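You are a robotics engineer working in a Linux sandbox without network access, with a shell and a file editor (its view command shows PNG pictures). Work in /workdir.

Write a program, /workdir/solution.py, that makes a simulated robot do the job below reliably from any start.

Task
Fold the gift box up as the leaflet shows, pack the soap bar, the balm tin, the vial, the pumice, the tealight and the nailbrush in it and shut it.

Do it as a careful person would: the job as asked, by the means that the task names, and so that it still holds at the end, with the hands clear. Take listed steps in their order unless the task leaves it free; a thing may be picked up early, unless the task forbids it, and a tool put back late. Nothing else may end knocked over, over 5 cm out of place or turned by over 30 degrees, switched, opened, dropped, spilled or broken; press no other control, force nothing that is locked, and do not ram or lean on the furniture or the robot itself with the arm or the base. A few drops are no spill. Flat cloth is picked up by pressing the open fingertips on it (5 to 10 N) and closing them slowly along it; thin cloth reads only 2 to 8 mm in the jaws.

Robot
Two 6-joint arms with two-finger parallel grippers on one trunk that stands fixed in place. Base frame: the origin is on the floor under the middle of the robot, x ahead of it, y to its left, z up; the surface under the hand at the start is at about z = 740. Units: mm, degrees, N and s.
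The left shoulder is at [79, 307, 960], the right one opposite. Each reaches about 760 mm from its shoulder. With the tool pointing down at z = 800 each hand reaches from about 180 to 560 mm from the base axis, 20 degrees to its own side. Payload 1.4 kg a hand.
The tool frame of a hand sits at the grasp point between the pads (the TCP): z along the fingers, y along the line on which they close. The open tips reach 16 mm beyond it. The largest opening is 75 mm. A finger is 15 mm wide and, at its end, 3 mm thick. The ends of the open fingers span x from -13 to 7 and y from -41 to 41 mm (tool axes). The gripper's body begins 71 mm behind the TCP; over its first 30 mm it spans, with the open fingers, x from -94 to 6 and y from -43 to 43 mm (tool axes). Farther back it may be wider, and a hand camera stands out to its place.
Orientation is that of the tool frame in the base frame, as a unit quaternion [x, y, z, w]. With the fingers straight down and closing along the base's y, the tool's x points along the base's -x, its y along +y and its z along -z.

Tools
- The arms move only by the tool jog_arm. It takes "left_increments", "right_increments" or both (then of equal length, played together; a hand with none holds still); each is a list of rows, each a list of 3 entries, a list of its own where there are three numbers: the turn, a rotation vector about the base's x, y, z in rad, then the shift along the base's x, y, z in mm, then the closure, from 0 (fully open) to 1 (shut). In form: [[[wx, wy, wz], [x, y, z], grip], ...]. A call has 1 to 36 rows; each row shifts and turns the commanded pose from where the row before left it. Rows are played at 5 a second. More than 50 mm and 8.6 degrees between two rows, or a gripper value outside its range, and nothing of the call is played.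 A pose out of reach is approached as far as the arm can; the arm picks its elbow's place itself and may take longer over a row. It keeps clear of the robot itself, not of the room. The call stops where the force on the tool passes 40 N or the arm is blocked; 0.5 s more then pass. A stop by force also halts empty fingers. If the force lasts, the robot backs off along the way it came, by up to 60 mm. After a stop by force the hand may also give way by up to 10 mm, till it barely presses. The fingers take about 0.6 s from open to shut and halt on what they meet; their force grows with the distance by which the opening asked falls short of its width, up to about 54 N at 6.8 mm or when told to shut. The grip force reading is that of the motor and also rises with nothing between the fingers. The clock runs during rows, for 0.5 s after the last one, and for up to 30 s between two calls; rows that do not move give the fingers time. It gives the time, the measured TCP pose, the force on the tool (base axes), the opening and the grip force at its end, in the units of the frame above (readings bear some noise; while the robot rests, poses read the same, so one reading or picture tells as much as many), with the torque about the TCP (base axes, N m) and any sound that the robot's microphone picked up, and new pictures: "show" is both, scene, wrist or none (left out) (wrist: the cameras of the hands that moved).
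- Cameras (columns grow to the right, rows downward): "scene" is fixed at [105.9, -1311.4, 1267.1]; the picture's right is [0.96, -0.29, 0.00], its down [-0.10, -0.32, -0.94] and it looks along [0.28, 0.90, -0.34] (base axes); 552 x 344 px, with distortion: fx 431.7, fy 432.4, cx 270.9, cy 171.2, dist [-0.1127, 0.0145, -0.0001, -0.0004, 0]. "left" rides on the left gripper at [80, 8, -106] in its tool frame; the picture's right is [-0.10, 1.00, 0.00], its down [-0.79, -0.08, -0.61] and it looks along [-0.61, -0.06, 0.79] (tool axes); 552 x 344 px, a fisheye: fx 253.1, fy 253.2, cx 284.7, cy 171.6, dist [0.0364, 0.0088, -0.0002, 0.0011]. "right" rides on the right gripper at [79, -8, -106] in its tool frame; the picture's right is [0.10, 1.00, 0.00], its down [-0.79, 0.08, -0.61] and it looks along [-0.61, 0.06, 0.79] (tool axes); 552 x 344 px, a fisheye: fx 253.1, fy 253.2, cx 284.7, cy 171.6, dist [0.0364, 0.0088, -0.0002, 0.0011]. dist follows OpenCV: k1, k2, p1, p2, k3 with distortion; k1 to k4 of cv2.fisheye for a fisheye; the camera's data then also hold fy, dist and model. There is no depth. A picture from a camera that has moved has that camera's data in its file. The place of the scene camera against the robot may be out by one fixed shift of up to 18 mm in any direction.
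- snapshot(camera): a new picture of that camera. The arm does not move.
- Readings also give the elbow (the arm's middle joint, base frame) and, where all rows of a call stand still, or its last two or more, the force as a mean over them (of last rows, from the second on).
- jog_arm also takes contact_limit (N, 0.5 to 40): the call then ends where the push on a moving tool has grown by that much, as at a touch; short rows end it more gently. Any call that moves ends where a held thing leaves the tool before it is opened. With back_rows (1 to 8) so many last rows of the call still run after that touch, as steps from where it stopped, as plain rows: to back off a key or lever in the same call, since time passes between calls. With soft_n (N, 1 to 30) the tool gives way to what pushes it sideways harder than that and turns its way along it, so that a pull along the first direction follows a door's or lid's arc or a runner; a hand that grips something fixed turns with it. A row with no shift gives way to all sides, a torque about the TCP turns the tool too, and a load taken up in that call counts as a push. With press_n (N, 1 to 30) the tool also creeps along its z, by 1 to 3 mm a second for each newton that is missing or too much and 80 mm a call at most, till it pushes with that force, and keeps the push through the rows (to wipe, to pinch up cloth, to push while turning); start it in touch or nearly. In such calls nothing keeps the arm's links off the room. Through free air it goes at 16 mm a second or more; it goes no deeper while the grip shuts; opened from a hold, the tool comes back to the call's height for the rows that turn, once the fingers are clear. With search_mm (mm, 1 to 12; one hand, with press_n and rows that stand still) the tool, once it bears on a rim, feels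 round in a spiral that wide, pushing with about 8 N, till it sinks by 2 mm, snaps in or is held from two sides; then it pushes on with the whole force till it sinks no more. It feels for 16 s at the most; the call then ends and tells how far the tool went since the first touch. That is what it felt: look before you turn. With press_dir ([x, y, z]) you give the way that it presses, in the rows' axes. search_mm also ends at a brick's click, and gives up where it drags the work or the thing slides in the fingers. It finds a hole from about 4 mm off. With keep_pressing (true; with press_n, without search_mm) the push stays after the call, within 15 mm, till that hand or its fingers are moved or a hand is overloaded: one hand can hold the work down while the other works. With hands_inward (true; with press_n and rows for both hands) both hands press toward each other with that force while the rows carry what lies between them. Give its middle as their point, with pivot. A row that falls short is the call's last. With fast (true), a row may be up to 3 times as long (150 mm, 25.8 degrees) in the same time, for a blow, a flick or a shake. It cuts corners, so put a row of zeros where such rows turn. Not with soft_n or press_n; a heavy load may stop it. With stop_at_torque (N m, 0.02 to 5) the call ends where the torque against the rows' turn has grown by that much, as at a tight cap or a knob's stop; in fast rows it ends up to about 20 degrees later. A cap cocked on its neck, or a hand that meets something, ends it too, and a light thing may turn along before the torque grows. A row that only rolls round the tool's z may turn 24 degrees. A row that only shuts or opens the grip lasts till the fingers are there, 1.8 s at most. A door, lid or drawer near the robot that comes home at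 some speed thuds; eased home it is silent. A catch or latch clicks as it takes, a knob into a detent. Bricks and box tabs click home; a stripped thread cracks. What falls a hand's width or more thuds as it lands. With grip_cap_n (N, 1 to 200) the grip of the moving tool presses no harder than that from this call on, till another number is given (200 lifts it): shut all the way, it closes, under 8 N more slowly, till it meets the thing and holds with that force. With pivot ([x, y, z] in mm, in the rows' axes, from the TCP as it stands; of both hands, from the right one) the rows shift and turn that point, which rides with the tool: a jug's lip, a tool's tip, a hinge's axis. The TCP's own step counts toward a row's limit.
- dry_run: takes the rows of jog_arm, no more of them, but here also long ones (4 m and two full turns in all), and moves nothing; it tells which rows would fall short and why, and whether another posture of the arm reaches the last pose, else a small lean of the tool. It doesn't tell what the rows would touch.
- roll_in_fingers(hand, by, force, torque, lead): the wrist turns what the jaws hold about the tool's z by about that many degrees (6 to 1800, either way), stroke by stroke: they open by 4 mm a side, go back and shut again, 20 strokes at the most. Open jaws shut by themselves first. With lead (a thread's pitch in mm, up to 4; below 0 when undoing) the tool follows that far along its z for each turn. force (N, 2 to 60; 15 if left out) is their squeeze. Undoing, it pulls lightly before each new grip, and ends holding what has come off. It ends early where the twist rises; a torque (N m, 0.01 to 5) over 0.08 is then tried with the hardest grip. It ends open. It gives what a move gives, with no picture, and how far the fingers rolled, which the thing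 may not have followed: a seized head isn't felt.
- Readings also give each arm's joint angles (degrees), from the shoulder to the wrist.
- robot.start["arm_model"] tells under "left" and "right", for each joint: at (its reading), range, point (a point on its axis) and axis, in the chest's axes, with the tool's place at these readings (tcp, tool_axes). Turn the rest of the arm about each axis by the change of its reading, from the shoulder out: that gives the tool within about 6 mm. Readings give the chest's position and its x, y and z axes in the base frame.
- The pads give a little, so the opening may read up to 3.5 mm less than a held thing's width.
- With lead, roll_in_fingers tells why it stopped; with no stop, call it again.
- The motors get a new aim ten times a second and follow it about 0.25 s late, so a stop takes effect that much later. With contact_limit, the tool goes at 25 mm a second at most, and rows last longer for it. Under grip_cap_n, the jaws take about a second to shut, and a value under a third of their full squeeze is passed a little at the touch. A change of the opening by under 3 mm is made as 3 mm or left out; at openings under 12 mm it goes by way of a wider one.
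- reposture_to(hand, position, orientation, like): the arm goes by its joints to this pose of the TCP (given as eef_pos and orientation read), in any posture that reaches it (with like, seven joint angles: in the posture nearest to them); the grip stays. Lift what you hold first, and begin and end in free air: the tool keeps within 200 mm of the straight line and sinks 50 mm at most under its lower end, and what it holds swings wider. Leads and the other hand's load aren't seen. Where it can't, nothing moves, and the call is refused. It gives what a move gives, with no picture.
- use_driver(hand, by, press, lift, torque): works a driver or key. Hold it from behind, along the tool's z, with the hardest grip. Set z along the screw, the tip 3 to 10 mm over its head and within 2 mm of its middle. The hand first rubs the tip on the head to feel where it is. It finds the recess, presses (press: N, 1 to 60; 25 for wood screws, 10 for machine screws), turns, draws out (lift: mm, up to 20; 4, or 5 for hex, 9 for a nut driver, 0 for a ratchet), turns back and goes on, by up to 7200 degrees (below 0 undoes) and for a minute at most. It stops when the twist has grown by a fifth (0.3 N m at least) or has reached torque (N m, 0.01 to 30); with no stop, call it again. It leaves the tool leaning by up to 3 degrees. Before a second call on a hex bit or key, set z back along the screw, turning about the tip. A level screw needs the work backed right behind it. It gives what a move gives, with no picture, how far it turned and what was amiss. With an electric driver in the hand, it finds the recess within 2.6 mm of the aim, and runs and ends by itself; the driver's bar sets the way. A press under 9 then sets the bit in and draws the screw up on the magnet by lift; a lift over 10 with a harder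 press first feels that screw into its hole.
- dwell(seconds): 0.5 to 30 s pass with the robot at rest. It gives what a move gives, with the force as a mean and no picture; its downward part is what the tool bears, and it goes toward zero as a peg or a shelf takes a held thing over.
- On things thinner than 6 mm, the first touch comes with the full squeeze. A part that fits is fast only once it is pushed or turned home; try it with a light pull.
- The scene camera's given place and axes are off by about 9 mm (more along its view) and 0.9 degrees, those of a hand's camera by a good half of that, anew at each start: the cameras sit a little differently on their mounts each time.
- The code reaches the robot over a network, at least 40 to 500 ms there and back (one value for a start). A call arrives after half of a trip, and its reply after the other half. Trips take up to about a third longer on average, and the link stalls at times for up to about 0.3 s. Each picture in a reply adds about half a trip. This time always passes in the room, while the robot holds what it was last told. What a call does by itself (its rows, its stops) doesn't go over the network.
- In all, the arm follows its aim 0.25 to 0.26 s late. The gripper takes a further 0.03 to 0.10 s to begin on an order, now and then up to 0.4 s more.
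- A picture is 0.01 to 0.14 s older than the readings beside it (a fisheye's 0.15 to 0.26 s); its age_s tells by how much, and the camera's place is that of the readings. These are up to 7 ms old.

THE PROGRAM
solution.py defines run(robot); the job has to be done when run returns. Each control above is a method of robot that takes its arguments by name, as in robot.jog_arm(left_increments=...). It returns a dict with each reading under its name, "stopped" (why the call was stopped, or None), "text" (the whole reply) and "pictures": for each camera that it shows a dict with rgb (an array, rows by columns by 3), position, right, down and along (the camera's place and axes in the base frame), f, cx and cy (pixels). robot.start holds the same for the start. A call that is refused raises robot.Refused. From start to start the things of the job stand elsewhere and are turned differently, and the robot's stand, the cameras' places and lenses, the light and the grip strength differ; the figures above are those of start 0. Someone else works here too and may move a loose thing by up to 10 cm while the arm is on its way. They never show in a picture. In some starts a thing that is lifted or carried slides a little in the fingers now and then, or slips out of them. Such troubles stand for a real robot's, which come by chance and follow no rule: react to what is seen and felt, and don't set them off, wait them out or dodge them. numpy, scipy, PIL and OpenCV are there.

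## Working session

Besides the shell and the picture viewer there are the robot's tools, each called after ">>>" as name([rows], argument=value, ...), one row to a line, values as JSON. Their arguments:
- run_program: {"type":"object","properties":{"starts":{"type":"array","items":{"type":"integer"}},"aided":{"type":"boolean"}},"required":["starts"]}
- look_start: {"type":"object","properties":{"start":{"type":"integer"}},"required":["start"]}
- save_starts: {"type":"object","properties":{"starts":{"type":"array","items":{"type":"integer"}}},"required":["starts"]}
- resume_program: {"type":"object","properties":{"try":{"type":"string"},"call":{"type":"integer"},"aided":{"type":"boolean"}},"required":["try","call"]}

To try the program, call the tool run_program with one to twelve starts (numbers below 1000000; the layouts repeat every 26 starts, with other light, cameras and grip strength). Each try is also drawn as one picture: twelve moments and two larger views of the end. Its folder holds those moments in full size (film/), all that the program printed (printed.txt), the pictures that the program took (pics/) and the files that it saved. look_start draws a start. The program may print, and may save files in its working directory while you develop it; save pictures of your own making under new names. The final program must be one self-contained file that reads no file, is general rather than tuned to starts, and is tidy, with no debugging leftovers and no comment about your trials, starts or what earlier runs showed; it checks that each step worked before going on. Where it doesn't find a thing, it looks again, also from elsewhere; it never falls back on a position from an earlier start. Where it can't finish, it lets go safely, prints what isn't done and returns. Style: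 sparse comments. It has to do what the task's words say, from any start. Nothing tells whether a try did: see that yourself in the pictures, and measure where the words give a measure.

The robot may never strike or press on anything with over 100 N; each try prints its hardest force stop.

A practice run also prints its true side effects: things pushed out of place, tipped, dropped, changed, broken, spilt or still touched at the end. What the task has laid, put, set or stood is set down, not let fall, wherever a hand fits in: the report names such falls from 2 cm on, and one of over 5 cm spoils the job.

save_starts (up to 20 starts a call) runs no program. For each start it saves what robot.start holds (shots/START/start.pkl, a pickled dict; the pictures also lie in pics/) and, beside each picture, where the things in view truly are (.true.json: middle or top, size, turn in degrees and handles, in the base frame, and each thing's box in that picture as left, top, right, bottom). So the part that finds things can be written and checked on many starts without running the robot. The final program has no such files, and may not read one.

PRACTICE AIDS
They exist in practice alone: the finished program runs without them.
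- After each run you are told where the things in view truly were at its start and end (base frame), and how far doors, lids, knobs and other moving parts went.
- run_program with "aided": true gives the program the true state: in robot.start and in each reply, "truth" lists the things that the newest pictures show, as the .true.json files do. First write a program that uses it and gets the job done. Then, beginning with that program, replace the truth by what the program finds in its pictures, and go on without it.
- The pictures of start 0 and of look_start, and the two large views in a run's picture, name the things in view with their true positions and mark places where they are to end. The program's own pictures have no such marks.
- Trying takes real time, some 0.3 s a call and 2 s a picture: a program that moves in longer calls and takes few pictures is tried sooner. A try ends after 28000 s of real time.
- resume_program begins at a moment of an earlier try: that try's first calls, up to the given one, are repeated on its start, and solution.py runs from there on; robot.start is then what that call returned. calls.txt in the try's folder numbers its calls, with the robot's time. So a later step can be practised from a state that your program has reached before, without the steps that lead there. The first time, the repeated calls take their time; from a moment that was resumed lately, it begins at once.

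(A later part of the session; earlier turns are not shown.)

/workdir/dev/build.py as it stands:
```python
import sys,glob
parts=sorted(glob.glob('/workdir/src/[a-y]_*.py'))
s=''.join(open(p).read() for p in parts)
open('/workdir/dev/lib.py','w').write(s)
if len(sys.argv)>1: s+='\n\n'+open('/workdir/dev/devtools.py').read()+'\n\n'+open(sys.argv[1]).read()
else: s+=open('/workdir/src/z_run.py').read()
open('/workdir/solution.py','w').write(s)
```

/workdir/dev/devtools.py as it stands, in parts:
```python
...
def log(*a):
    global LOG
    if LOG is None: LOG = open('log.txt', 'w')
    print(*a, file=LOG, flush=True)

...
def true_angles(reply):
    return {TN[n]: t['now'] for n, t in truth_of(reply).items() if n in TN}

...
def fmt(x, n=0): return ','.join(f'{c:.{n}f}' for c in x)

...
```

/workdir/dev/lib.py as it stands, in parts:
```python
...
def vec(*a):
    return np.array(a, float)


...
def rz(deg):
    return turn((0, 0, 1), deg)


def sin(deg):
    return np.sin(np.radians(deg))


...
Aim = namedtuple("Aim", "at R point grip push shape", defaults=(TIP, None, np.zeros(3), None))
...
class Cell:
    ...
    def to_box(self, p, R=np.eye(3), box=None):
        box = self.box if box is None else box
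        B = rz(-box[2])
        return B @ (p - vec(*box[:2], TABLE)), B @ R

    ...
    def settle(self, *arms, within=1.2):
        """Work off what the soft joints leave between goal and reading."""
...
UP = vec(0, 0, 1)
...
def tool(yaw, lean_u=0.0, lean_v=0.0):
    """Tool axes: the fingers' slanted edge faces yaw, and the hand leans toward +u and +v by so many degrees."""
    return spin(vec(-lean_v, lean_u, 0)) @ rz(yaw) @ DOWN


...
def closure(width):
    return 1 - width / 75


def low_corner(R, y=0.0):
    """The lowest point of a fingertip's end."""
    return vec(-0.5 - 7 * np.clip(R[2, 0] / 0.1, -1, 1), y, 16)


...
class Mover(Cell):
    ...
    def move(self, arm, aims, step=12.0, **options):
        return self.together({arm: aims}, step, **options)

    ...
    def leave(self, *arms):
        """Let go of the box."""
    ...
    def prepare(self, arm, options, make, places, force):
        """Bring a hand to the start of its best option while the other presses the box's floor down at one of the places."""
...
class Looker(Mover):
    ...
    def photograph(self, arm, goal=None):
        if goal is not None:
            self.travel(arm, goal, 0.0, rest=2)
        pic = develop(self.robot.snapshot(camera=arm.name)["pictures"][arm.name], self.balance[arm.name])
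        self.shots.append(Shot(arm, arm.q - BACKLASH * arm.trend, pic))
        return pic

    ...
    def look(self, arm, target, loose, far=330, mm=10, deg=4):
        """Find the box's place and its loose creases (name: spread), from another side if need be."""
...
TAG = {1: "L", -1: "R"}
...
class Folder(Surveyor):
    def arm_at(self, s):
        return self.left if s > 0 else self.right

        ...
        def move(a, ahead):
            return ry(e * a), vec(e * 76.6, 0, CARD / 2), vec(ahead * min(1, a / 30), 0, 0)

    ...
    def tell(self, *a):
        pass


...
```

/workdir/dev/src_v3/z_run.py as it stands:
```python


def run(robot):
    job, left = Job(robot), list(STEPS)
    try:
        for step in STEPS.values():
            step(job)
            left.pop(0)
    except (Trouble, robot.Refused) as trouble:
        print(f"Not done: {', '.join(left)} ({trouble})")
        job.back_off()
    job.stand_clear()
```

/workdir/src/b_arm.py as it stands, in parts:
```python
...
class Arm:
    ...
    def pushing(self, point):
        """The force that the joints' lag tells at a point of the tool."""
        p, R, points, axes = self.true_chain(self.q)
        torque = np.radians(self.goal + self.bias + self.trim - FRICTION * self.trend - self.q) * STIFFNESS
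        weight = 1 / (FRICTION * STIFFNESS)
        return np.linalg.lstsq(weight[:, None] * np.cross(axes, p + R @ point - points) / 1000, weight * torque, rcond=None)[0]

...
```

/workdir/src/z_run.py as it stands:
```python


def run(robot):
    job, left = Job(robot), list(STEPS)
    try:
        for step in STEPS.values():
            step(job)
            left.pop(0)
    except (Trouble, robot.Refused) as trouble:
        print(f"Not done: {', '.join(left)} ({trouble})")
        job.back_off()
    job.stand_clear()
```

>>> run_program(starts=[1,5,9,13], aided=true)

```text
start 1: the program ran to its end; ended at 549 s after 226 calls; force stops 0; side effects: none; picture: runs/054_start1/film.png
truly, at the start (base frame, mm): gift box middle [362.0, -56.0, 741.0], turned -97.0 degrees; soap bar middle [357.0, 182.0, 757.0], turned -96.0 degrees; gift box inside top [364.0, -56.0, 743.0], turned -97.0 degrees; balm tin middle [440.0, 167.0, 757.0], turned -110.0 degrees; vial middle [524.0, 151.0, 757.0], turned -103.0 degrees; pumice middle [339.0, -346.0, 757.0], turned 59.0 degrees; tealight middle [418.0, -379.0, 756.0], turned 67.0 degrees; nailbrush middle [496.0, -413.0, 757.0], turned 73.0 degrees; yellow t-shirt middle [492.0, 481.0, 773.0], its own corners (two of the hem, then the upper outer ends) [[507.0, 525.0, 741.0], [512.0, 470.0, 741.0], [511.0, 382.0, 741.0], [441.0, 526.0, 741.0]], the middle of its top edge [490.0, 451.0, 797.0], 19% lying open; muslin middle [504.0, -653.0, 754.0], its own corners [[494.0, -583.0, 741.0], [440.0, -628.0, 741.0], [534.0, -691.0, 767.0], [579.0, -621.0, 741.0]], 22% lying open; brush board middle [418.0, -379.0, 744.0], turned 67.0 degrees; soap board middle [440.0, 167.0, 744.0], turned -100.0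 degrees; gift box left front ear middle [276.0, 86.0, 741.0], turned to -0.0 degrees (shut 90.0, open 0.0); gift box left side middle [378.0, 74.0, 741.0], turned to 0.0 degrees (shut 90.0, open 0.0)
truly, at the end (base frame, mm): gift box middle [362.0, -23.0, 742.0], turned -105.0 degrees; soap bar middle [357.0, 182.0, 757.0], turned -96.0 degrees; gift box inside top [363.0, -24.0, 743.0], turned -105.0 degrees; balm tin middle [440.0, 167.0, 757.0], turned -110.0 degrees; vial middle [524.0, 151.0, 757.0], turned -103.0 degrees; pumice middle [339.0, -346.0, 757.0], turned 59.0 degrees; tealight middle [418.0, -379.0, 756.0], turned 67.0 degrees; nailbrush middle [496.0, -413.0, 757.0], turned 73.0 degrees; brush board middle [418.0, -379.0, 744.0], turned 67.0 degrees; yellow t-shirt middle [492.0, 481.0, 773.0], its own corners (two of the hem, then the upper outer ends) [[507.0, 525.0, 741.0], [512.0, 470.0, 741.0], [511.0, 382.0, 741.0], [441.0, 526.0, 741.0]], the middle of its top edge [490.0, 451.0, 797.0], 19% lying open; gift box right side middle [335.0, -127.0, 766.0], turned to 89.5 degrees (shut 90.0, open 0.0); soap board middle [440.0, 167.0, 744.0], turned -100.0 degrees; gift box right back ear middle [414.0, -119.0, 766.0], turned to 86.1 degrees (shut 90.0, open 0.0); gift box left side middle [389.0, 80.0, 766.0], turned to 89.5 degrees (shut 90.0, open 0.0); gift box right lid wing middle [525.0, -191.0, 742.0], turned to 0.3 degrees (shut 90.0, open 0.0); gift box left front ear middle [310.0, 70.0, 766.0], turned to 89.6 degrees (shut 90.0, open 0.0)
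truly, parts that move: gift box left front ear turns from 90 (shut) to 0 (open) degrees: -0 at the start, -29.2 to 147.1 on the way, 89.6 at the end; gift box left side turns from 90 (shut) to 0 (open) degrees: 0 at the start, 0 to 147.1 on the way, 89.5 at the end; gift box front wall turns from 90 (shut) to 0 (open) degrees: -0 at the start, -0 to 90.7 on the way, 89.7 at the end; gift box wall top turns from 90 (shut) to 0 (open) degrees: -0 at the start, -0 to 98.2 on the way, 70.2 at the end; gift box inner wall turns from 90 (shut) to 0 (open) degrees: -0 at the start, -0 to 109.6 on the way, 107.5 at the end; gift box left back ear turns from 90 (shut) to 0 (open) degrees: 0 at the start, -29.1 to 147.8 on the way, 85.5 at the end; gift box right front ear turns from 90 (shut) to 0 (open) degrees: -0 at the start, -30.3 to 147.5 on the way, 89.6 at the end; gift box right side turns from 90 (shut) to 0 (open) degrees: 0 at the start, 0 to 147.4 on the way, 89.5 at the end
FAILED at 5 Trouble('it did not come out as it should')
0:c37t65 1:c78t167 2:c152t347 3:c166t389 4:c204t500

start 5: the program ran to its end; ended at 276 s after 117 calls; force stops 0; side effects: none; picture: runs/054_start5/film.png
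truly, at the start (base frame, mm): gift box middle [379.0, -36.0, 741.0], turned -122.0 degrees; soap bar middle [542.0, 309.0, 757.0], turned 130.0 degrees; gift box inside top [380.0, -37.0, 743.0], turned -122.0 degrees; balm tin middle [473.0, 259.0, 757.0], turned 116.0 degrees; vial middle [404.0, 210.0, 757.0], turned 123.0 degrees; pumice middle [522.0, -411.0, 757.0], turned -121.0 degrees; tealight middle [443.0, -377.0, 756.0], turned -113.0 degrees; nailbrush middle [365.0, -344.0, 757.0], turned -107.0 degrees; yellow t-shirt middle [492.0, 531.0, 773.0], its own corners (two of the hem, then the upper outer ends) [[507.0, 575.0, 741.0], [512.0, 520.0, 741.0], [511.0, 432.0, 741.0], [441.0, 576.0, 741.0]], the middle of its top edge [490.0, 501.0, 797.0], 19% lying open; gift box right side middle [309.0, -147.0, 741.0], turned to 0.0 degrees (shut 90.0, open 0.0); gift box right front ear middle [223.0, -92.0, 741.0], turned to -0.0 degrees (shut 90.0, open 0.0); gift box right back ear middle [395.0, -200.0, 741.0], turned to 0.0 degrees (shut 90.0, open 0.0); gift box front wall middle [293.0, 18.0, 741.0], turned to -0.0 degrees (shut 90.0, open 0.0); gift box back wall middle [465.0, -90.0, 741.0], turned to -0.0 degrees (shut 90.0, open 0.0); gift box wall top middle [269.0, 33.0, 741.0], turned to -0.0 degrees (shut 90.0, open 0.0); gift box inner wall middle [246.0, 47.0, 741.0], turned to -0.0 degrees (shut 90.0, open 0.0)
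truly, at the end (base frame, mm): gift box middle [380.0, -36.0, 741.0], turned -122.0 degrees; soap bar middle [542.0, 309.0, 757.0], turned 130.0 degrees; gift box inside top [381.0, -36.0, 743.0], turned -122.0 degrees; balm tin middle [473.0, 259.0, 757.0], turned 116.0 degrees; vial middle [404.0, 210.0, 757.0], turned 123.0 degrees; pumice middle [522.0, -411.0, 757.0], turned -121.0 degrees; tealight middle [443.0, -377.0, 756.0], turned -113.0 degrees; nailbrush middle [365.0, -344.0, 757.0], turned -107.0 degrees; brush board middle [443.0, -377.0, 744.0], turned -113.0 degrees; soap board middle [473.0, 259.0, 744.0], turned 126.0 degrees; gift box right back ear middle [396.0, -200.0, 742.0], turned to 0.1 degrees (shut 90.0, open 0.0); gift box right lid wing middle [486.0, -244.0, 742.0], turned to -0.0 degrees (shut 90.0, open 0.0); yellow t-shirt middle [492.0, 531.0, 773.0], its own corners (two of the hem, then the upper outer ends) [[507.0, 575.0, 741.0], [512.0, 520.0, 741.0], [511.0, 432.0, 741.0], [441.0, 576.0, 741.0]], the middle of its top edge [490.0, 501.0, 797.0], 19% lying open; gift box right side middle [310.0, -147.0, 742.0], turned to 0.0 degrees (shut 90.0, open 0.0); gift box left front ear middle [361.0, 130.0, 742.0], turned to 0.0 degrees (shut 90.0, open 0.0); muslin middle [505.0, -603.0, 754.0], its own corners [[494.0, -533.0, 741.0], [440.0, -578.0, 741.0], [534.0, -641.0, 767.0], [579.0, -571.0, 741.0]], 22% lying open
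truly, parts that move: gift box right side turns from 90 (shut) to 0 (open) degrees: 0 at the start, 0 to 0.2 on the way, 0 at the end; gift box right front ear turns from 90 (shut) to 0 (open) degrees: -0 at the start, -0 to -0 on the way, 0 at the end; gift box right back ear turns from 90 (shut) to 0 (open) degrees: 0 at the start, 0 to 0.1 on the way, 0.1 at the end; gift box front wall turns from 90 (shut) to 0 (open) degrees: -0 at the start, -0 to 0.1 on the way, 0.1 at the end; gift box back wall turns from 90 (shut) to 0 (open) degrees: -0 at the start, -0 to -0 on the way, 0 at the end; gift box wall top turns from 90 (shut) to 0 (open) degrees: -0 at the start, -0 to -0 on the way, 0 at the end; gift box inner wall turns from 90 (shut) to 0 (open) degrees: -0 at the start, -0 to -0 on the way, 0 at the end; gift box left front ear turns from 90 (shut) to 0 (open) degrees: -0 at the start, -0 to -0 on the way, 0 at the end
FAILED at 1 Trouble('it did not come out as it should')
0:c37t64

start 9: the program ran to its end; ended at 483 s after 189 calls; force stops 0; side effects: none; picture: runs/054_start9/film.png
truly, at the start (base frame, mm): gift box middle [317.0, -169.0, 741.0], turned -99.0 degrees; soap bar middle [358.0, 175.0, 757.0], turned -107.0 degrees; gift box inside top [318.0, -169.0, 743.0], turned -99.0 degrees; balm tin middle [437.0, 144.0, 757.0], turned -121.0 degrees; vial middle [515.0, 113.0, 757.0], turned -114.0 degrees; pumice middle [521.0, -443.0, 757.0], turned -82.0 degrees; tealight middle [439.0, -466.0, 756.0], turned -74.0 degrees; nailbrush middle [358.0, -489.0, 757.0], turned -68.0 degrees; gift box left front ear middle [236.0, -24.0, 741.0], turned to -0.0 degrees (shut 90.0, open 0.0); gift box left side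 middle [337.0, -39.0, 741.0], turned to 0.0 degrees (shut 90.0, open 0.0); gift box front wall middle [217.0, -153.0, 741.0], turned to -0.0 degrees (shut 90.0, open 0.0); gift box wall top middle [189.0, -149.0, 741.0], turned to -0.0 degrees (shut 90.0, open 0.0); gift box inner wall middle [162.0, -145.0, 741.0], turned to -0.0 degrees (shut 90.0, open 0.0); gift box left back ear middle [436.0, -55.0, 741.0], turned to 0.0 degrees (shut 90.0, open 0.0); soap board middle [437.0, 144.0, 744.0], turned -111.0 degrees; gift box back wall middle [417.0, -185.0, 741.0], turned to -0.0 degrees (shut 90.0, open 0.0)
truly, at the end (base frame, mm): gift box middle [370.0, -70.0, 742.0], turned -99.0 degrees; soap bar middle [358.0, 175.0, 757.0], turned -107.0 degrees; gift box inside top [372.0, -71.0, 743.0], turned -99.0 degrees; balm tin middle [437.0, 144.0, 757.0], turned -121.0 degrees; vial middle [515.0, 113.0, 757.0], turned -114.0 degrees; pumice middle [521.0, -443.0, 757.0], turned -82.0 degrees; tealight middle [439.0, -466.0, 756.0], turned -74.0 degrees; nailbrush middle [358.0, -489.0, 757.0], turned -68.0 degrees; brush board middle [439.0, -466.0, 744.0], turned -74.0 degrees; gift box right side middle [354.0, -177.0, 766.0], turned to 87.7 degrees (shut 90.0, open 0.0); yellow t-shirt middle [492.0, 431.0, 773.0], its own corners (two of the hem, then the upper outer ends) [[507.0, 475.0, 741.0], [511.0, 420.0, 741.0], [511.0, 332.0, 741.0], [441.0, 476.0, 741.0]], the middle of its top edge [490.0, 401.0, 797.0], 19% lying open; gift box right back ear middle [432.0, -161.0, 767.0], turned to 88.2 degrees (shut 90.0, open 0.0); gift box right front ear middle [284.0, -136.0, 767.0], turned to 85.3 degrees (shut 90.0, open 0.0); gift box right lid wing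 middle [550.0, -220.0, 742.0], turned to 0.4 degrees (shut 90.0, open 0.0); muslin middle [504.0, -703.0, 754.0], its own corners [[494.0, -633.0, 741.0], [440.0, -678.0, 741.0], [534.0, -741.0, 767.0], [579.0, -671.0, 741.0]], 22% lying open; soap board middle [437.0, 144.0, 744.0], turned -111.0 degrees
truly, parts that move: gift box left front ear turns from 90 (shut) to 0 (open) degrees: -0 at the start, -30.1 to 146 on the way, 84.5 at the end; gift box left side turns from 90 (shut) to 0 (open) degrees: 0 at the start, 0 to 147.3 on the way, 87.1 at the end; gift box front wall turns from 90 (shut) to 0 (open) degrees: -0 at the start, -0 to 0.2 on the way, 0 at the end; gift box wall top turns from 90 (shut) to 0 (open) degrees: -0 at the start, -0 to -0 on the way, -0 at the end; gift box inner wall turns from 90 (shut) to 0 (open) degrees: -0 at the start, -0 to -0 on the way, -0 at the end; gift box left back ear turns from 90 (shut) to 0 (open) degrees: 0 at the start, -30 to 153.3 on the way, 90.7 at the end; gift box back wall turns from 90 (shut) to 0 (open) degrees: -0 at the start, -0.3 to 0.2 on the way, -0 at the end; gift box right side turns from 90 (shut) to 0 (open) degrees: 0 at the start, 0 to 157.8 on the way, 87.7 at the end
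FAILED at 3 Refused('row 1 steps farther than a row can; nothing moved')
0:c37t74 1:c78t186 2:c174t448

start 13: the program ran to its end; ended at 1029 s after 373 calls; force stops 0; side effects: none; picture: runs/054_start13/film.png
truly, at the start (base frame, mm): gift box middle [460.0, 27.0, 741.0], turned -61.0 degrees; soap bar middle [678.0, 344.0, 757.0], turned 100.0 degrees; gift box inside top [461.0, 27.0, 743.0], turned -61.0 degrees; balm tin middle [593.0, 335.0, 757.0], turned 86.0 degrees; vial middle [509.0, 326.0, 757.0], turned 93.0 degrees; pumice middle [652.0, -252.0, 757.0], turned -62.0 degrees; tealight middle [583.0, -301.0, 756.0], turned -54.0 degrees; nailbrush middle [513.0, -350.0, 757.0], turned -48.0 degrees; yellow t-shirt middle [592.0, 581.0, 773.0], its own corners (two of the hem, then the upper outer ends) [[607.0, 625.0, 741.0], [612.0, 570.0, 741.0], [611.0, 482.0, 741.0], [541.0, 626.0, 741.0]], the middle of its top edge [590.0, 551.0, 797.0], 19% lying open; soap board middle [593.0, 335.0, 744.0], turned 96.0 degrees; muslin middle [605.0, -553.0, 754.0], its own corners [[594.0, -483.0, 741.0], [540.0, -528.0, 741.0], [634.0, -591.0, 767.0], [679.0, -521.0, 741.0]], 22% lying open; brush board middle [583.0, -301.0, 744.0], turned -54.0 degrees; gift box left back ear middle [485.0, 190.0, 741.0], turned to 0.0 degrees (shut 90.0, open 0.0); gift box right front ear middle [433.0, -138.0, 741.0], turned to -0.0 degrees (shut 90.0, open 0.0); gift box left lid wing middle [577.0, 229.0, 741.0], turned to 0.0 degrees (shut 90.0, open 0.0); gift box left side middle [397.0, 141.0, 741.0], turned to 0.0 degrees (shut 90.0, open 0.0)
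truly, at the end (base frame, mm): gift box middle [400.0, 4.0, 741.0], turned -90.0 degrees; soap bar middle [678.0, 344.0, 757.0], turned 100.0 degrees; gift box inside top [402.0, 4.0, 743.0], turned -90.0 degrees; balm tin middle [593.0, 335.0, 757.0], turned 86.0 degrees; vial middle [509.0, 326.0, 757.0], turned 93.0 degrees; pumice middle [652.0, -252.0, 757.0], turned -62.0 degrees; tealight middle [583.0, -301.0, 756.0], turned -54.0 degrees; nailbrush middle [513.0, -350.0, 757.0], turned -48.0 degrees; gift box left side middle [399.0, 114.0, 766.0], turned to 83.4 degrees (shut 90.0, open 0.0); gift box right side middle [401.0, -104.0, 766.0], turned to 85.7 degrees (shut 90.0, open 0.0); gift box left front ear middle [324.0, 84.0, 769.0], turned to 86.1 degrees (shut 90.0, open 0.0); brush board middle [583.0, -301.0, 744.0], turned -54.0 degrees; soap board middle [593.0, 335.0, 744.0], turned 96.0 degrees; gift box right front ear middle [325.0, -76.0, 768.0], turned to 85.6 degrees (shut 90.0, open 0.0); gift box left back ear middle [473.0, 87.0, 769.0], turned to 89.1 degrees (shut 90.0, open 0.0); gift box right back ear middle [475.0, -76.0, 768.0], turned to 86.2 degrees (shut 90.0, open 0.0)
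truly, parts that move: gift box left back ear turns from 90 (shut) to 0 (open) degrees: 0 at the start, -19.4 to 151.2 on the way, 89.1 at the end; gift box right front ear turns from 90 (shut) to 0 (open) degrees: -0 at the start, -24.7 to 146.3 on the way, 85.6 at the end; gift box left lid wing turns from 90 (shut) to 0 (open) degrees: 0 at the start, 0 to 0.4 on the way, 0.4 at the end; gift box left side turns from 90 (shut) to 0 (open) degrees: 0 at the start, 0 to 143 on the way, 83.4 at the end; gift box left front ear turns from 90 (shut) to 0 (open) degrees: -0 at the start, -19 to 146.9 on the way, 86.1 at the end; gift box front wall turns from 90 (shut) to 0 (open) degrees: -0 at the start, -0 to 90.8 on the way, 29.6 at the end; gift box wall top turns from 90 (shut) to 0 (open) degrees: -0 at the start, -0 to 89.2 on the way, 49.2 at the end; gift box inner wall turns from 90 (shut) to 0 (open) degrees: -0 at the start, -0 to 13.7 on the way, 0.2 at the end
  c279 TROUBLE the left hand does not feel the doubled wall between its fingers
  c316 TROUBLE the left hand does not feel the doubled wall between its fingers
  c340 TROUBLE the left hand does not feel the doubled wall between its fingers
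  c363 TROUBLE the left hand does not feel the doubled wall between its fingers
FAILED at 4 Trouble('the left hand does not feel the doubled wall between its fingers')
0:c37t85 1:c135t372 2:c251t705 3:c265t747
```

```bash
cd /workdir; sed -n '/===== 1/,$p' runs/054_start5/log.txt | cut -c1-170 | head -24; echo; sed -n '/===== 1/,/===== 2/p' runs/054_start13/log.txt | cut -c1-170 | head -50; echo; sed -n '/===== 1/,/===== 2/p' runs/054_start9/log.txt | cut -c1-170 | grep -v plan
```

```text
===== 1 fold up the sides
 saw 40 right 374,-38,-32 d-4.7,-1.7,-0.3 n190 1.01 
 plan right [-5] [0, 28, 0, -15, 30] 11
squeezed t89 c47 r tip[3,-149,0] lag[3,6,-0] P[0.0,9.0,0.1] w50.8 box[379.0,-36.0,-32.0] 
pried t93 c48 r tip[24,-67,60] lag[24,79,30] P[-0.1,-0.3,0.0] w50.2 
under t97 c50 r tip[-3,-162,2] lag[-2,-0,0] P[0.0,-0.1,0.7] w50.2 
up t100 c51 r tip[10,-90,44] lag[10,33,11] P[0.1,0.3,-1.9] w50.2 
over t109 c53 r tip[9,-43,9] lag[3,3,-10] P[0.0,0.1,-1.1] w50.2 
 saw 59 right 373,-37,-32 d-5.5,-1.3,-0.3 n199 0.93 sideR=15±2.5(0) fearR=-6±1.5(-0) bearR=-9±4.0(0)
 plan right [-5] [0, 28, 0, -15, 20] 11
squeezed t139 c66 r tip[3,-149,0] lag[3,7,-0] P[0.1,9.4,-1.0] w50.8 
pried t144 c67 r tip[25,-66,61] lag[25,79,30] P[-0.0,0.2,-0.8] w50.2 
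under t147 c69 r tip[-2,-162,2] lag[-2,-0,0] P[-0.1,0.2,-0.4] w50.2 
up t150 c70 r tip[11,-89,46] lag[11,34,13] P[0.1,0.9,-3.6] w50.2 
over t159 c72 r tip[9,-41,8] lag[3,4,-10] P[0.1,-0.0,-0.7] w50.2 
 saw 78 right 373,-37,-32 d-5.9,-1.3,-0.1 n202 0.95 sideR=2±2.9(0) fearR=-1±1.6(0) bearR=-18±4.0(0)
 plan right [-5] [0, 28, 0, -15, 20] 11
squeezed t189 c85 r tip[4,-149,1] lag[4,7,0] P[-0.0,9.4,-1.2] w51.2 
pried t193 c86 r tip[25,-66,61] lag[25,79,30] P[0.2,0.6,-1.6] w50.2 box[380.0,-36.0,-32.0] 
under t197 c88 r tip[-1,-162,1] lag[-1,0,-0] P[0.0,0.1,0.1] w50.2 
up t200 c89 r tip[11,-90,45] lag[11,33,12] P[-0.0,0.6,-3.0] w50.2 
over t209 c91 r tip[10,-42,9] lag[5,3,-9] P[-0.2,0.5,-1.7] w50.2 
 saw 97 right 372,-37,-32 d-7.6,-1.3,0.2 n200 0.92 sideR=14±2.6(0) fearR=-6±1.6(0) bearR=-18±4.0(0)
 plan right [-5] [0, 28, 0, -15, 20] 11

===== 1 fold up the sides
 saw 40 right 451,23,28 d-8.6,-4.0,-1.0 n204 1.01 
 plan right [-10] [0, 45, -20, -15, 30] 11
squeezed t112 c47 r tip[-3,-148,1] lag[-3,8,0] P[0.1,9.7,-3.2] w50.8 box[460.0,27.0,29.0] 
pried t116 c48 r tip[-14,-63,31] lag[-14,82,0] P[0.2,-0.1,-1.1] w49.9 
under t121 c50 r tip[-1,-159,2] lag[-1,3,0] P[0.1,-0.0,0.1] w49.9 
up t124 c51 r tip[-3,-98,34] lag[-3,25,1] P[0.3,-0.2,1.0] w49.9 
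over t134 c53 r tip[-9,-27,9] lag[-16,19,-10] P[0.8,-0.1,-5.9] w49.9 
 saw 59 right 451,24,28 d-8.6,-3.4,-0.9 n211 0.96 sideR=9±3.0(0) fearR=-18±4.0(0) bearR=-6±1.9(0)
 plan right [-15] [0, 28, 0, -15, 20] 17
squeezed t165 c66 r tip[-4,-148,1] lag[-4,7,1] P[0.6,9.8,-3.4] w50.8 
pried t170 c67 r tip[-18,-62,28] lag[-18,83,-3] P[-0.1,-0.5,0.4] w49.9 sideR=2
under t175 c69 r tip[-2,-159,2] lag[-2,2,1] P[0.0,-0.1,0.2] w49.9 
up t178 c70 r tip[1,-139,32] lag[1,-16,-1] P[0.0,6.1,1.6] w50.5 sideR=40
over t187 c72 r tip[5,-46,30] lag[-1,-0,10] P[1.4,3.4,-11.9] w49.9 sideR=145 bearR=-25 fearR=-25
 saw 78 right 453,23,28 d-7.1,-3.8,-0.7 n234 0.91 sideR=89±1.1(85) fearR=-20±3.9(-10) bearR=-10±0.7(-10)
 plan left [-5] [0, -45, 20, -15, 20] 11
squeezed t220 c85 l tip[2,152,0] lag[2,-4,-0] P[-0.1,-10.2,-3.3] w51.3 sideR=85 bearR=-10 fearR=-10
pried t224 c86 l tip[22,70,59] lag[22,-76,28] P[-0.1,-0.8,-0.4] w50.5 box[461.0,27.0,29.0] 
under t229 c88 l tip[-1,161,2] lag[-1,-1,-0] P[-0.1,-0.4,-0.7] w50.5 
up t232 c89 l tip[11,91,47] lag[11,-33,14] P[0.1,-0.4,-2.6] w50.5 
over t242 c91 l tip[8,40,7] lag[3,-6,-11] P[-0.1,-0.5,-2.5] w50.5 
 saw 97 left 452,25,28 d-9.5,-2.1,-0.9 n187 0.83 sideL=6±3.1(1) fearL=-2±1.7(0) bearL=-17±4.0(0)
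 plan left [-5] [0, -28, 0, -15, 20] 12
squeezed t277 c104 l tip[2,150,0] lag[2,-6,-0] P[0.1,-9.8,-2.2] w50.8 box[461.0,26.0,29.0] 
pried t282 c105 l tip[22,67,58] lag[22,-78,27] P[-0.1,-0.1,0.4] w49.9 sideL=6
under t287 c107 l tip[-0,161,3] lag[-0,-1,1] P[0.1,-0.4,-1.2] w49.9 
up t290 c108 l tip[12,93,45] lag[12,-30,12] P[-0.1,-0.6,-2.6] w49.9 
over t299 c110 l tip[9,41,7] lag[3,-5,-11] P[-0.1,-0.4,-2.6] w49.9 
 saw 116 left 452,25,28 d-8.9,-0.6,-1.0 n187 0.83 sideL=18±2.8(6) fearL=-5±1.6(-0) bearL=-10±3.7(0)
 plan left [-5] [0, -28, 0, -15, 20] 12
squeezed t335 c123 l tip[5,149,0] lag[5,-7,-0] P[-0.2,-9.8,-2.5] w50.8 sideL=4
pried t339 c124 l tip[7,108,39] lag[7,-37,8] P[0.7,-6.2,-0.3] w50.5 sideL=83
under t344 c126 l tip[0,161,1] lag[0,-1,-0] P[-0.3,-0.3,-0.8] w49.9 sideL=44
up t347 c127 l tip[8,112,36] lag[8,-11,3] P[-0.4,-2.8,0.5] w50.2 sideL=77
over t357 c129 l tip[12,49,26] lag[6,4,8] P[-0.1,-5.6,-13.5] w50.2 sideL=143 bearL=-19 fearL=-19
 saw 135 left 452,25,28 d-9.1,-0.5,-1.0 n213 0.79 sideL=133±3.2(84) fearL=-17±1.7(-7) bearL=-19±2.1(-7)
CHECKPOINT 01 call 135
cpu 7 angles front=0 top=0 inner=0 back=0 lid=0 flap=0 sideL=133 fearL=-17 bearL=-19 wingL=0 sideR=89 fearR=-20 bearR=-10 wingR=0
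===== 2 fold in the ears

===== 1 fold up the sides
 saw 40 right 315,-170,-10 d-2.3,-0.7,-1.1 n167 0.90 
squeezed t101 c47 r tip[-3,-152,0] lag[-3,3,-0] P[0.2,9.9,-2.5] w51.0 box[317.0,-169.0,-9.0] 
pried t105 c48 r tip[-3,-99,36] lag[-3,47,5] P[-0.1,0.2,-0.2] w50.0 sideR=3
under t110 c50 r tip[-1,-160,1] lag[-1,2,-1] P[-0.1,-0.3,1.8] w50.0 
up t112 c51 r tip[-2,-139,34] lag[-2,-15,1] P[0.3,7.4,-1.8] w50.8 sideR=45
over t122 c53 r tip[5,-45,22] lag[-1,0,3] P[0.7,3.5,-11.6] w50.0 sideR=158 bearR=-68 fearR=-68
 saw 59 right 313,-170,-10 d-4.1,-0.8,-1.0 n244 0.86 sideR=92±1.0(92) fearR=-25±3.8(-35) bearR=-34±0.7(-35)
squeezed t153 c66 l tip[-3,153,1] lag[-3,-3,0] P[0.4,-10.1,-3.1] w51.0 sideR=92 fearR=-35 bearR=-35
pried t157 c67 l tip[-4,148,20] lag[-4,2,-11] P[-0.2,-11.3,1.7] w51.0 sideL=22
under t161 c69 l tip[-1,161,2] lag[-1,-1,0] P[-0.1,0.4,0.4] w50.0 sideL=5
up t164 c70 l tip[-1,139,34] lag[-1,16,1] P[0.0,-6.3,0.3] w50.5 sideL=46
over t173 c72 l tip[5,47,30] lag[-1,1,11] P[1.2,-4.5,-11.9] w50.0 sideL=147 bearL=-30 fearL=-30
 saw 78 left 314,-168,-10 d-2.6,1.2,-1.0 n273 0.94 sideL=100±2.6(86) fearL=-16±1.1(-13) bearL=-17±1.2(-13)
CHECKPOINT 01 call 78
cpu 3 angles front=0 top=0 inner=0 back=0 lid=0 flap=0 sideL=100 fearL=-16 bearL=-17 wingL=0 sideR=92 fearR=-25 bearR=-34 wingR=0
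===== 2 fold in the ears
```

```bash
cd /workdir; cat > dev/e20.py <<'E'
FROM='/workdir/runs/054_start5/00.state'; UPTO=1
def after(c):
    s=-1; arm=c.arm_at(s); out=vec(0,s,0); hinge=vec(0,s*106.4,0.5); r=49.4; name='side'+TAG[s]
    c.look(c.right, vec(0,0,0), {}, 300)
    def pose(lean,phi=12,yaw=0):
        R=tool(yaw,lean,s*phi); return R, low_corner(R,s*25)
    def outline(lean):
        start=Aim(hinge+out*55.4+UP*62,*pose(lean),closure(50))
        return [start,start._replace(at=hinge+out*49.4,push=-11*out)]
    c.prepare(arm,[(0,)],outline,[(0,-s*45)],16)
    first=True
    for lean,phi,yaw,n,down in [(-5,12,0,11,3),(-5,12,0,11,7),(0,12,0,11,3),(5,12,0,11,3),(0,0,0,11,3),(0,-8,0,11,3),(-5,5,15,11,3),(-5,5,-15,11,3),(5,5,15,11,3),(5,5,-15,11,3),(0,25,0,11,3),(-5,12,0,11,3)]:
        R,pad=pose(lean,phi,yaw)
        def A(gap,h,n,f): return Aim(hinge+out*(r+gap)+UP*h,R,pad,push=-out*n+UP*f)
        log('---',lean,phi,yaw,n,down)
        c.move(arm,[A(10,12,0,0)],10); c.move(arm,[A(8,0,0,-down),A(0,0,0,-down)],4)
        c.move(arm,[A(0,0,2,-down)],4,rest=2); c.tell('touch',arm,pad)
        c.move(arm,[A(0,0,n,-down)],4,rest=2); c.tell('sq',arm,pad)
        if first: c.photograph(arm); first=False
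        for h,f in ((0,0),(2,1.5),(4,3),(6,4.5)):
            c.move(arm,[A(0,h,n,f)],4,rest=1); p,RR=c.to_box(*arm.pose()); tip=p+RR@pad
            a=true_angles(c.reply).get(name,-1)
            log(f'   f{f} tip[{fmt(tip,1)}] P[{fmt(rz(-c.box[2])@arm.pushing(pad),1)}] edge{49.4*sin(a):.1f}')
            if s*tip[1]<135 or a>6: break
        if s*tip[1]<135: c.move(arm,[A(0,25,0,0),A(12,20,0,0)],10)
        else:
            c.move(arm,[A(0,0,n,-down),A(0,0,0,-down),A(8,2,0,0),A(8,15,0,0)],5)
            c.move(arm,[A(-8,15,0,0),A(-8,3,0,-5)],5,rest=5); c.move(arm,[A(-8,15,0,0)],8)
        log('   rest',true_angles(c.reply).get(name))
    c.leave(c.left)
E
python dev/build.py dev/e20.py
```

```text
(no output)
```

>>> resume_program(try="runs/054_start5", call=37, aided=true)

```text
start 5: the program ran to its end; ended at 261 s after 110 calls; force stops 0; side effects: none; picture: runs/055_start5/film.png
truly, at the start (base frame, mm): gift box middle [379.0, -36.0, 741.0], turned -122.0 degrees; soap bar middle [542.0, 309.0, 757.0], turned 130.0 degrees; gift box inside top [380.0, -37.0, 743.0], turned -122.0 degrees; balm tin middle [473.0, 259.0, 757.0], turned 116.0 degrees; vial middle [404.0, 210.0, 757.0], turned 123.0 degrees; pumice middle [522.0, -411.0, 757.0], turned -121.0 degrees; tealight middle [443.0, -377.0, 756.0], turned -113.0 degrees; nailbrush middle [365.0, -344.0, 757.0], turned -107.0 degrees; yellow t-shirt middle [492.0, 531.0, 773.0], its own corners (two of the hem, then the upper outer ends) [[507.0, 575.0, 741.0], [512.0, 520.0, 741.0], [511.0, 432.0, 741.0], [441.0, 576.0, 741.0]], the middle of its top edge [490.0, 501.0, 797.0], 19% lying open; gift box right side middle [309.0, -147.0, 741.0], turned to 0.0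 degrees (shut 90.0, open 0.0); gift box right front ear middle [223.0, -92.0, 741.0], turned to -0.0 degrees (shut 90.0, open 0.0); gift box right back ear middle [395.0, -200.0, 741.0], turned to 0.0 degrees (shut 90.0, open 0.0); gift box front wall middle [293.0, 18.0, 741.0], turned to -0.0 degrees (shut 90.0, open 0.0); gift box back wall middle [465.0, -90.0, 741.0], turned to -0.0 degrees (shut 90.0, open 0.0); gift box wall top middle [269.0, 33.0, 741.0], turned to -0.0 degrees (shut 90.0, open 0.0); gift box inner wall middle [246.0, 47.0, 741.0], turned to -0.0 degrees (shut 90.0, open 0.0)
truly, at the end (base frame, mm): gift box middle [382.0, -33.0, 741.0], turned -121.0 degrees; soap bar middle [543.0, 311.0, 757.0], turned 130.0 degrees; gift box inside top [384.0, -34.0, 743.0], turned -121.0 degrees; balm tin middle [474.0, 261.0, 757.0], turned 116.0 degrees; vial middle [405.0, 212.0, 757.0], turned 123.0 degrees; pumice middle [522.0, -411.0, 757.0], turned -121.0 degrees; tealight middle [443.0, -377.0, 756.0], turned -113.0 degrees; nailbrush middle [365.0, -344.0, 757.0], turned -107.0 degrees; brush board middle [443.0, -377.0, 744.0], turned -113.0 degrees; soap board middle [474.0, 261.0, 744.0], turned 126.0 degrees; gift box right back ear middle [400.0, -197.0, 742.0], turned to 0.3 degrees (shut 90.0, open 0.0); gift box right lid wing middle [490.0, -240.0, 742.0], turned to -0.0 degrees (shut 90.0, open 0.0); yellow t-shirt middle [492.0, 531.0, 773.0], its own corners (two of the hem, then the upper outer ends) [[507.0, 575.0, 741.0], [512.0, 520.0, 741.0], [511.0, 432.0, 741.0], [441.0, 576.0, 741.0]], the middle of its top edge [490.0, 501.0, 797.0], 19% lying open; gift box right side middle [314.0, -145.0, 742.0], turned to 0.2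 degrees (shut 90.0, open 0.0); gift box left front ear middle [363.0, 132.0, 742.0], turned to 0.0 degrees (shut 90.0, open 0.0); muslin middle [505.0, -603.0, 754.0], its own corners [[494.0, -533.0, 741.0], [440.0, -578.0, 741.0], [534.0, -641.0, 767.0], [579.0, -571.0, 741.0]], 22% lying open
truly, parts that move: gift box right side turns from 90 (shut) to 0 (open) degrees: 0 at the start, 0 to 8.6 on the way, 0.2 at the end; gift box right front ear turns from 90 (shut) to 0 (open) degrees: -0 at the start, -0 to -0 on the way, 0 at the end; gift box right back ear turns from 90 (shut) to 0 (open) degrees: 0 at the start, 0 to 0.4 on the way, 0.3 at the end; gift box front wall turns from 90 (shut) to 0 (open) degrees: -0 at the start, -0 to 0.1 on the way, 0.1 at the end; gift box back wall turns from 90 (shut) to 0 (open) degrees: -0 at the start, -0 to 0.1 on the way, 0 at the end; gift box wall top turns from 90 (shut) to 0 (open) degrees: -0 at the start, -0 to -0 on the way, -0 at the end; gift box inner wall turns from 90 (shut) to 0 (open) degrees: -0 at the start, -0 to -0 on the way, -0 at the end; gift box left front ear turns from 90 (shut) to 0 (open) degrees: -0 at the start, -0 to -0 on the way, 0 at the end
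```

```bash
cd /workdir; cut -c1-130 runs/055_start5/log.txt | sed 's/ t[0-9]* c[0-9]* r//; s/lag\[[^]]*\] //'
```

```text
 saw 40 right 372,-38,-32 d-6.8,-1.9,-0.1 n190 1.01 
 plan right [0] [0, 45, -20, -15, 20] 26
--- -5 12 0 11 3
touch tip[3,-152,-0] P[0.0,0.7,-0.5] w50.2 box[379.0,-36.0,-32.0] 
sq tip[5,-149,1] P[-0.1,9.0,-0.4] w50.8 
   f0 tip[4.4,-149.0,0.7] P[-0.2,8.5,1.5] edge0.0
   f1.5 tip[4.7,-148.4,3.3] P[-0.1,8.7,1.6] edge2.4
   f3 tip[4.8,-148.2,6.8] P[-0.1,8.6,2.2] edge6.0
   rest 0.0
--- -5 12 0 11 7
touch tip[-5,-173,-2] P[-0.3,4.0,-8.4] w50.2 box[380.0,-35.0,-32.0] 
sq tip[25,-84,21] P[-0.0,-0.4,0.3] w50.2 box[381.0,-34.0,-32.0] 
   f0 tip[24.2,-79.8,25.9] P[0.1,-0.3,0.8] edge0.0
   rest 0.0
--- 0 12 0 11 3
touch tip[3,-150,-0] P[0.1,0.5,-0.1] w50.2 
sq tip[4,-146,1] P[-0.0,8.9,-0.1] w50.8 
   f0 tip[4.3,-146.6,0.5] P[0.0,8.5,2.9] edge0.0
   f1.5 tip[4.3,-145.9,3.9] P[-0.2,8.9,1.7] edge3.1
   f3 tip[4.2,-145.9,7.7] P[-0.2,9.1,1.5] edge7.0
   rest 0.3
--- 5 12 0 11 3
touch tip[1,-158,-1] P[-0.2,1.8,-2.1] w50.2 
sq tip[6,-147,-0] P[-0.1,9.1,-0.3] w50.8 
   f0 tip[5.9,-146.3,0.3] P[-0.2,9.2,2.0] edge0.2
   f1.5 tip[6.1,-146.0,4.4] P[-0.4,9.8,1.0] edge4.2
   f3 tip[5.9,-145.3,7.2] P[-0.4,9.4,2.3] edge6.7
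   rest 0.0
--- 0 0 0 11 3
touch tip[7,-149,-0] P[-0.4,0.7,-2.0] w50.2 
sq tip[8,-146,0] P[-0.6,9.0,-2.0] w50.8 box[381.0,-33.0,-32.0] 
   f0 tip[7.5,-145.7,0.4] P[-0.9,9.1,0.6] edge0.3
   f1.5 tip[7.5,-145.4,2.2] P[-0.8,9.2,1.6] edge1.6
   f3 tip[7.6,-145.0,6.4] P[-0.9,9.1,1.9] edge5.8
   rest 0.2
--- 0 -8 0 11 3
touch tip[2,-161,9] P[-1.0,2.4,-9.1] w49.5 box[382.0,-33.0,-32.0] 
sq tip[22,-72,5] P[0.1,-0.0,-0.2] w50.2 
   f0 tip[21.6,-72.8,5.4] P[0.1,-0.0,1.0] edge0.0
   rest 0.0
--- -5 5 15 11 3
touch tip[0,-152,-2] P[0.2,0.9,0.3] w50.2 
sq tip[1,-148,-1] P[0.1,8.7,-0.3] w50.8 
   f0 tip[1.3,-148.3,-1.0] P[0.1,8.3,2.3] edge0.0
   f1.5 tip[23.0,-78.5,23.5] P[-0.4,1.7,-2.2] edge0.0
   rest 0.0
--- -5 5 -15 11 3
touch tip[3,-152,-0] P[-0.2,1.2,-1.8] w50.2 
sq tip[5,-146,0] P[-0.2,8.8,-1.1] w50.8 
   f0 tip[4.9,-145.8,0.8] P[-0.4,8.4,0.8] edge0.2
   f1.5 tip[4.8,-146.1,4.5] P[-0.4,8.9,0.2] edge4.0
   f3 tip[25.1,-79.7,32.8] P[-0.3,1.4,-1.4] edge0.3
   rest 0.4
--- 5 5 15 11 3
touch tip[1,-156,-1] P[-0.3,2.1,-1.7] w50.2 
sq tip[3,-146,-1] P[0.1,9.0,-1.5] w50.8 
   f0 tip[3.2,-145.5,-0.6] P[0.0,9.0,1.3] edge0.3
   f1.5 tip[3.2,-145.7,2.0] P[-0.1,9.1,1.9] edge2.9
   f3 tip[3.3,-145.2,6.4] P[-0.1,9.0,2.2] edge7.4
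   rest 0.4
--- 5 5 -15 11 3
touch tip[3,-152,-1] P[0.0,1.0,-0.6] w50.2 
sq tip[4,-149,-1] P[-0.3,9.7,-0.8] w50.8 
   f0 tip[2.6,-148.4,-0.2] P[-0.1,10.0,0.8] edge0.0
   f1.5 tip[25.4,-82.7,25.0] P[-0.6,1.3,-1.0] edge0.0
   rest 0.0
--- 0 25 0 11 3
touch tip[-2,-168,-1] P[-1.0,6.9,-10.0] w50.2 box[382.0,-33.0,-31.0] 
sq tip[27,-97,28] P[0.0,-0.7,1.2] w50.2 
   f0 tip[27.8,-91.6,33.9] P[0.0,0.4,-0.2] edge0.0
   rest 0.0
--- -5 12 0 11 3
touch tip[-2,-168,-1] P[-0.7,3.5,-4.3] w50.2 
sq tip[7,-145,0] P[-0.2,8.3,0.7] w50.8 
   f0 tip[7.1,-144.7,1.2] P[-0.3,8.3,2.1] edge0.6
   f1.5 tip[7.1,-144.5,4.1] P[-0.4,8.3,2.3] edge3.5
   f3 tip[25.5,-85.7,34.1] P[-0.3,1.9,-0.8] edge0.2
   rest 0.2
```

```bash
cd /workdir; cat > dev/e21.py <<'E'
FROM='/workdir/runs/054_start5/00.state'; UPTO=1
def after(c):
    s=1; arm=c.arm_at(s); out=vec(0,s,0); hinge=vec(0,s*106.4,0.5); r=49.4; name='side'+TAG[s]
    c.look(c.left, vec(0,40,0), {}, 300)
    def pose(lean,phi=12,yaw=0):
        R=tool(yaw,lean,s*phi); return R, low_corner(R,s*25)
    def outline(lean):
        start=Aim(hinge+out*55.4+UP*62,*pose(lean),closure(50))
        return [start,start._replace(at=hinge+out*49.4,push=-11*out)]
    c.prepare(arm,[(0,)],outline,[(0,-s*45)],22)
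    for lean,phi,yaw,n in [(-5,5,15,7),(-5,5,15,11),(-5,5,15,17),(5,5,-15,7),(5,5,-15,17),(0,12,0,5),(0,12,0,8),(0,25,0,8),(0,25,0,17),(0,40,0,17),(0,12,0,17)]:
        R,pad=pose(lean,phi,-yaw); down=2
        def A(gap,h,n,f): return Aim(hinge+out*(r+gap)+UP*h,R,pad,push=-out*n+UP*f)
        log('---',lean,phi,yaw,n)
        c.move(arm,[A(5,12,0,0),A(5,5,0,0)],10,rest=1); c.settle(arm); c.move(arm,[A(5,0,0,-0.5),A(0,0,1,-1)],3)
        c.move(arm,[A(0,0,3,-down)],4,rest=2); c.tell('touch',arm,pad)
        c.move(arm,[A(0,0,n,-down)],4,rest=2); c.tell('sq',arm,pad)
        for h,f in ((1,1.5),(3,3),(5,4.5)):
            c.move(arm,[A(0,h,n,f)],4,rest=1); p,RR=c.to_box(*arm.pose()); tip=p+RR@pad
            a=true_angles(c.reply).get(name,-1)
            log(f'   f{f} tip[{fmt(tip,1)}] P[{fmt(rz(-c.box[2])@arm.pushing(pad),1)}] edge{49.4*sin(a):.1f}')
            if s*tip[1]<135 or a>6: break
        if s*tip[1]<135: c.move(arm,[A(0,25,0,0),A(12,20,0,0)],10)
        else:
            c.move(arm,[A(0,0,n,-down),A(0,0,0,-down),A(8,2,0,0),A(8,15,0,0)],5)
            c.move(arm,[A(-8,15,0,0),A(-8,3,0,-5)],5,rest=5); c.move(arm,[A(-8,15,0,0)],8)
    R,pad=pose(0,12)
    for v,z in ((140,3),(175,0)):
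        c.move(arm,[Aim(vec(0,v,15),R,pad),Aim(vec(0,v,z),R,pad,push=-8*UP)],5,rest=1)
        for u in (25,50,75,50,0,-25,-50,-75):
            c.move(arm,[Aim(vec(u,v,z),R,pad,push=-8*UP)],5); p,RR=c.to_box(*arm.pose())
            log(f'   drag v{v} tip[{fmt(p+RR@pad,1)}] P[{fmt(rz(-c.box[2])@arm.pushing(pad),1)}]')
        c.move(arm,[Aim(vec(-30,v,z),R,pad),Aim(vec(-30,v,20),R,pad)],5)
    c.leave(c.right)
E
python dev/build.py dev/e21.py
```

```text
(no output)
```

>>> resume_program(try="runs/054_start5", call=37, aided=true)

```text
start 5: the program crashed; ended at 254 s after 127 calls; force stops 0; side effects: gift box is still touched; gift box left side is still touched; picture: runs/056_start5/film.png
truly, at the start (base frame, mm): gift box middle [379.0, -36.0, 741.0], turned -122.0 degrees; soap bar middle [542.0, 309.0, 757.0], turned 130.0 degrees; gift box inside top [380.0, -37.0, 743.0], turned -122.0 degrees; balm tin middle [473.0, 259.0, 757.0], turned 116.0 degrees; vial middle [404.0, 210.0, 757.0], turned 123.0 degrees; pumice middle [522.0, -411.0, 757.0], turned -121.0 degrees; tealight middle [443.0, -377.0, 756.0], turned -113.0 degrees; nailbrush middle [365.0, -344.0, 757.0], turned -107.0 degrees; yellow t-shirt middle [492.0, 531.0, 773.0], its own corners (two of the hem, then the upper outer ends) [[507.0, 575.0, 741.0], [512.0, 520.0, 741.0], [511.0, 432.0, 741.0], [441.0, 576.0, 741.0]], the middle of its top edge [490.0, 501.0, 797.0], 19% lying open; gift box right side middle [309.0, -147.0, 741.0], turned to 0.0 degrees (shut 90.0, open 0.0); gift box right front ear middle [223.0, -92.0, 741.0], turned to -0.0 degrees (shut 90.0, open 0.0); gift box right back ear middle [395.0, -200.0, 741.0], turned to 0.0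 degrees (shut 90.0, open 0.0); gift box front wall middle [293.0, 18.0, 741.0], turned to -0.0 degrees (shut 90.0, open 0.0); gift box back wall middle [465.0, -90.0, 741.0], turned to -0.0 degrees (shut 90.0, open 0.0); gift box wall top middle [269.0, 33.0, 741.0], turned to -0.0 degrees (shut 90.0, open 0.0); gift box inner wall middle [246.0, 47.0, 741.0], turned to -0.0 degrees (shut 90.0, open 0.0)
truly, at the end (base frame, mm): gift box middle [377.0, -38.0, 741.0], turned -122.0 degrees; soap bar middle [542.0, 309.0, 757.0], turned 130.0 degrees; gift box inside top [379.0, -39.0, 743.0], turned -122.0 degrees; balm tin middle [473.0, 259.0, 757.0], turned 116.0 degrees; vial middle [404.0, 210.0, 757.0], turned 123.0 degrees; pumice middle [522.0, -411.0, 757.0], turned -121.0 degrees; tealight middle [443.0, -377.0, 756.0], turned -113.0 degrees; nailbrush middle [365.0, -344.0, 757.0], turned -107.0 degrees; gift box left side middle [447.0, 73.0, 741.0], turned to -0.1 degrees (shut 90.0, open 0.0); gift box right side middle [308.0, -150.0, 742.0], turned to 0.1 degrees (shut 90.0, open 0.0); gift box left front ear middle [360.0, 127.0, 742.0], turned to 0.1 degrees (shut 90.0, open 0.0); gift box left back ear middle [532.0, 19.0, 742.0], turned to 0.2 degrees (shut 90.0, open 0.0); gift box back wall middle [463.0, -92.0, 741.0], turned to 0.0 degrees (shut 90.0, open 0.0); gift box front wall middle [291.0, 15.0, 742.0], turned to 0.0 degrees (shut 90.0, open 0.0); gift box right back ear middle [394.0, -203.0, 742.0], turned to 0.1 degrees (shut 90.0, open 0.0); gift box right front ear middle [221.0, -95.0, 742.0], turned to 0.0 degrees (shut 90.0, open 0.0)
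truly, parts that move: gift box right side turns from 90 (shut) to 0 (open) degrees: 0 at the start, 0 to 0.1 on the way, 0.1 at the end; gift box right front ear turns from 90 (shut) to 0 (open) degrees: -0 at the start, -0 to -0 on the way, 0 at the end; gift box right back ear turns from 90 (shut) to 0 (open) degrees: 0 at the start, 0 to 0.1 on the way, 0.1 at the end; gift box front wall turns from 90 (shut) to 0 (open) degrees: -0 at the start, -0 to -0 on the way, 0 at the end; gift box back wall turns from 90 (shut) to 0 (open) degrees: -0 at the start, -0 to 0.1 on the way, 0 at the end; gift box wall top turns from 90 (shut) to 0 (open) degrees: -0 at the start, -0 to -0 on the way, -0 at the end; gift box inner wall turns from 90 (shut) to 0 (open) degrees: -0 at the start, -0 to -0 on the way, -0 at the end; gift box right lid wing turns from 90 (shut) to 0 (open) degrees: 0 at the start, 0 to 0 on the way, 0 at the end
Traceback (most recent call last):
  File "solution.py", line 2270, in run
    if 'after' in globals(): after(c)
                             ~~~~~^^^
  File "solution.py", line 2309, in after
    c.move(arm,[Aim(vec(u,v,z),R,pad,push=-8*UP)],5); p,RR=c.to_box(*arm.pose())
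    ~~~~~~^^^^^^^^^^^^^^^^^^^^^^^^^^^^^^^^^^^^^^^^^^
  File "solution.py", line 1011, in move
    return self.together({arm: aims}, step, **options)
           ~~~~~~~~~~~~~^^^^^^^^^^^^^^^^^^^^^^^^^^^^^^
  File "solution.py", line 1014, in together
    return self.run(self.sweep(plans, step), **options)
                    ~~~~~~~~~~^^^^^^^^^^^^^
  File "solution.py", line 700, in sweep
    lead = arm.strain(self.joints(arm, aim, q), aim.point, rz(self.box[2]) @ aim.push) - bias
                      ~~~~~~~~~~~^^^^^^^^^^^^^
  File "solution.py", line 686, in joints
    raise Trouble(f"the {arm.name} hand cannot reach {aim.at.round()} of the box")
<run_path>.Trouble: the left hand cannot reach [ 50. 140.   3.] of the box

During handling of the above exception, another exception occurred:

Traceback (most recent call last):
  File "solution.py", line 2272, in run
    print('FAILED at', k, repr(e)[:200]); log(traceback.format_exc())
                       ^
UnboundLocalError: cannot access local variable 'k' where it is not associated with a value
```

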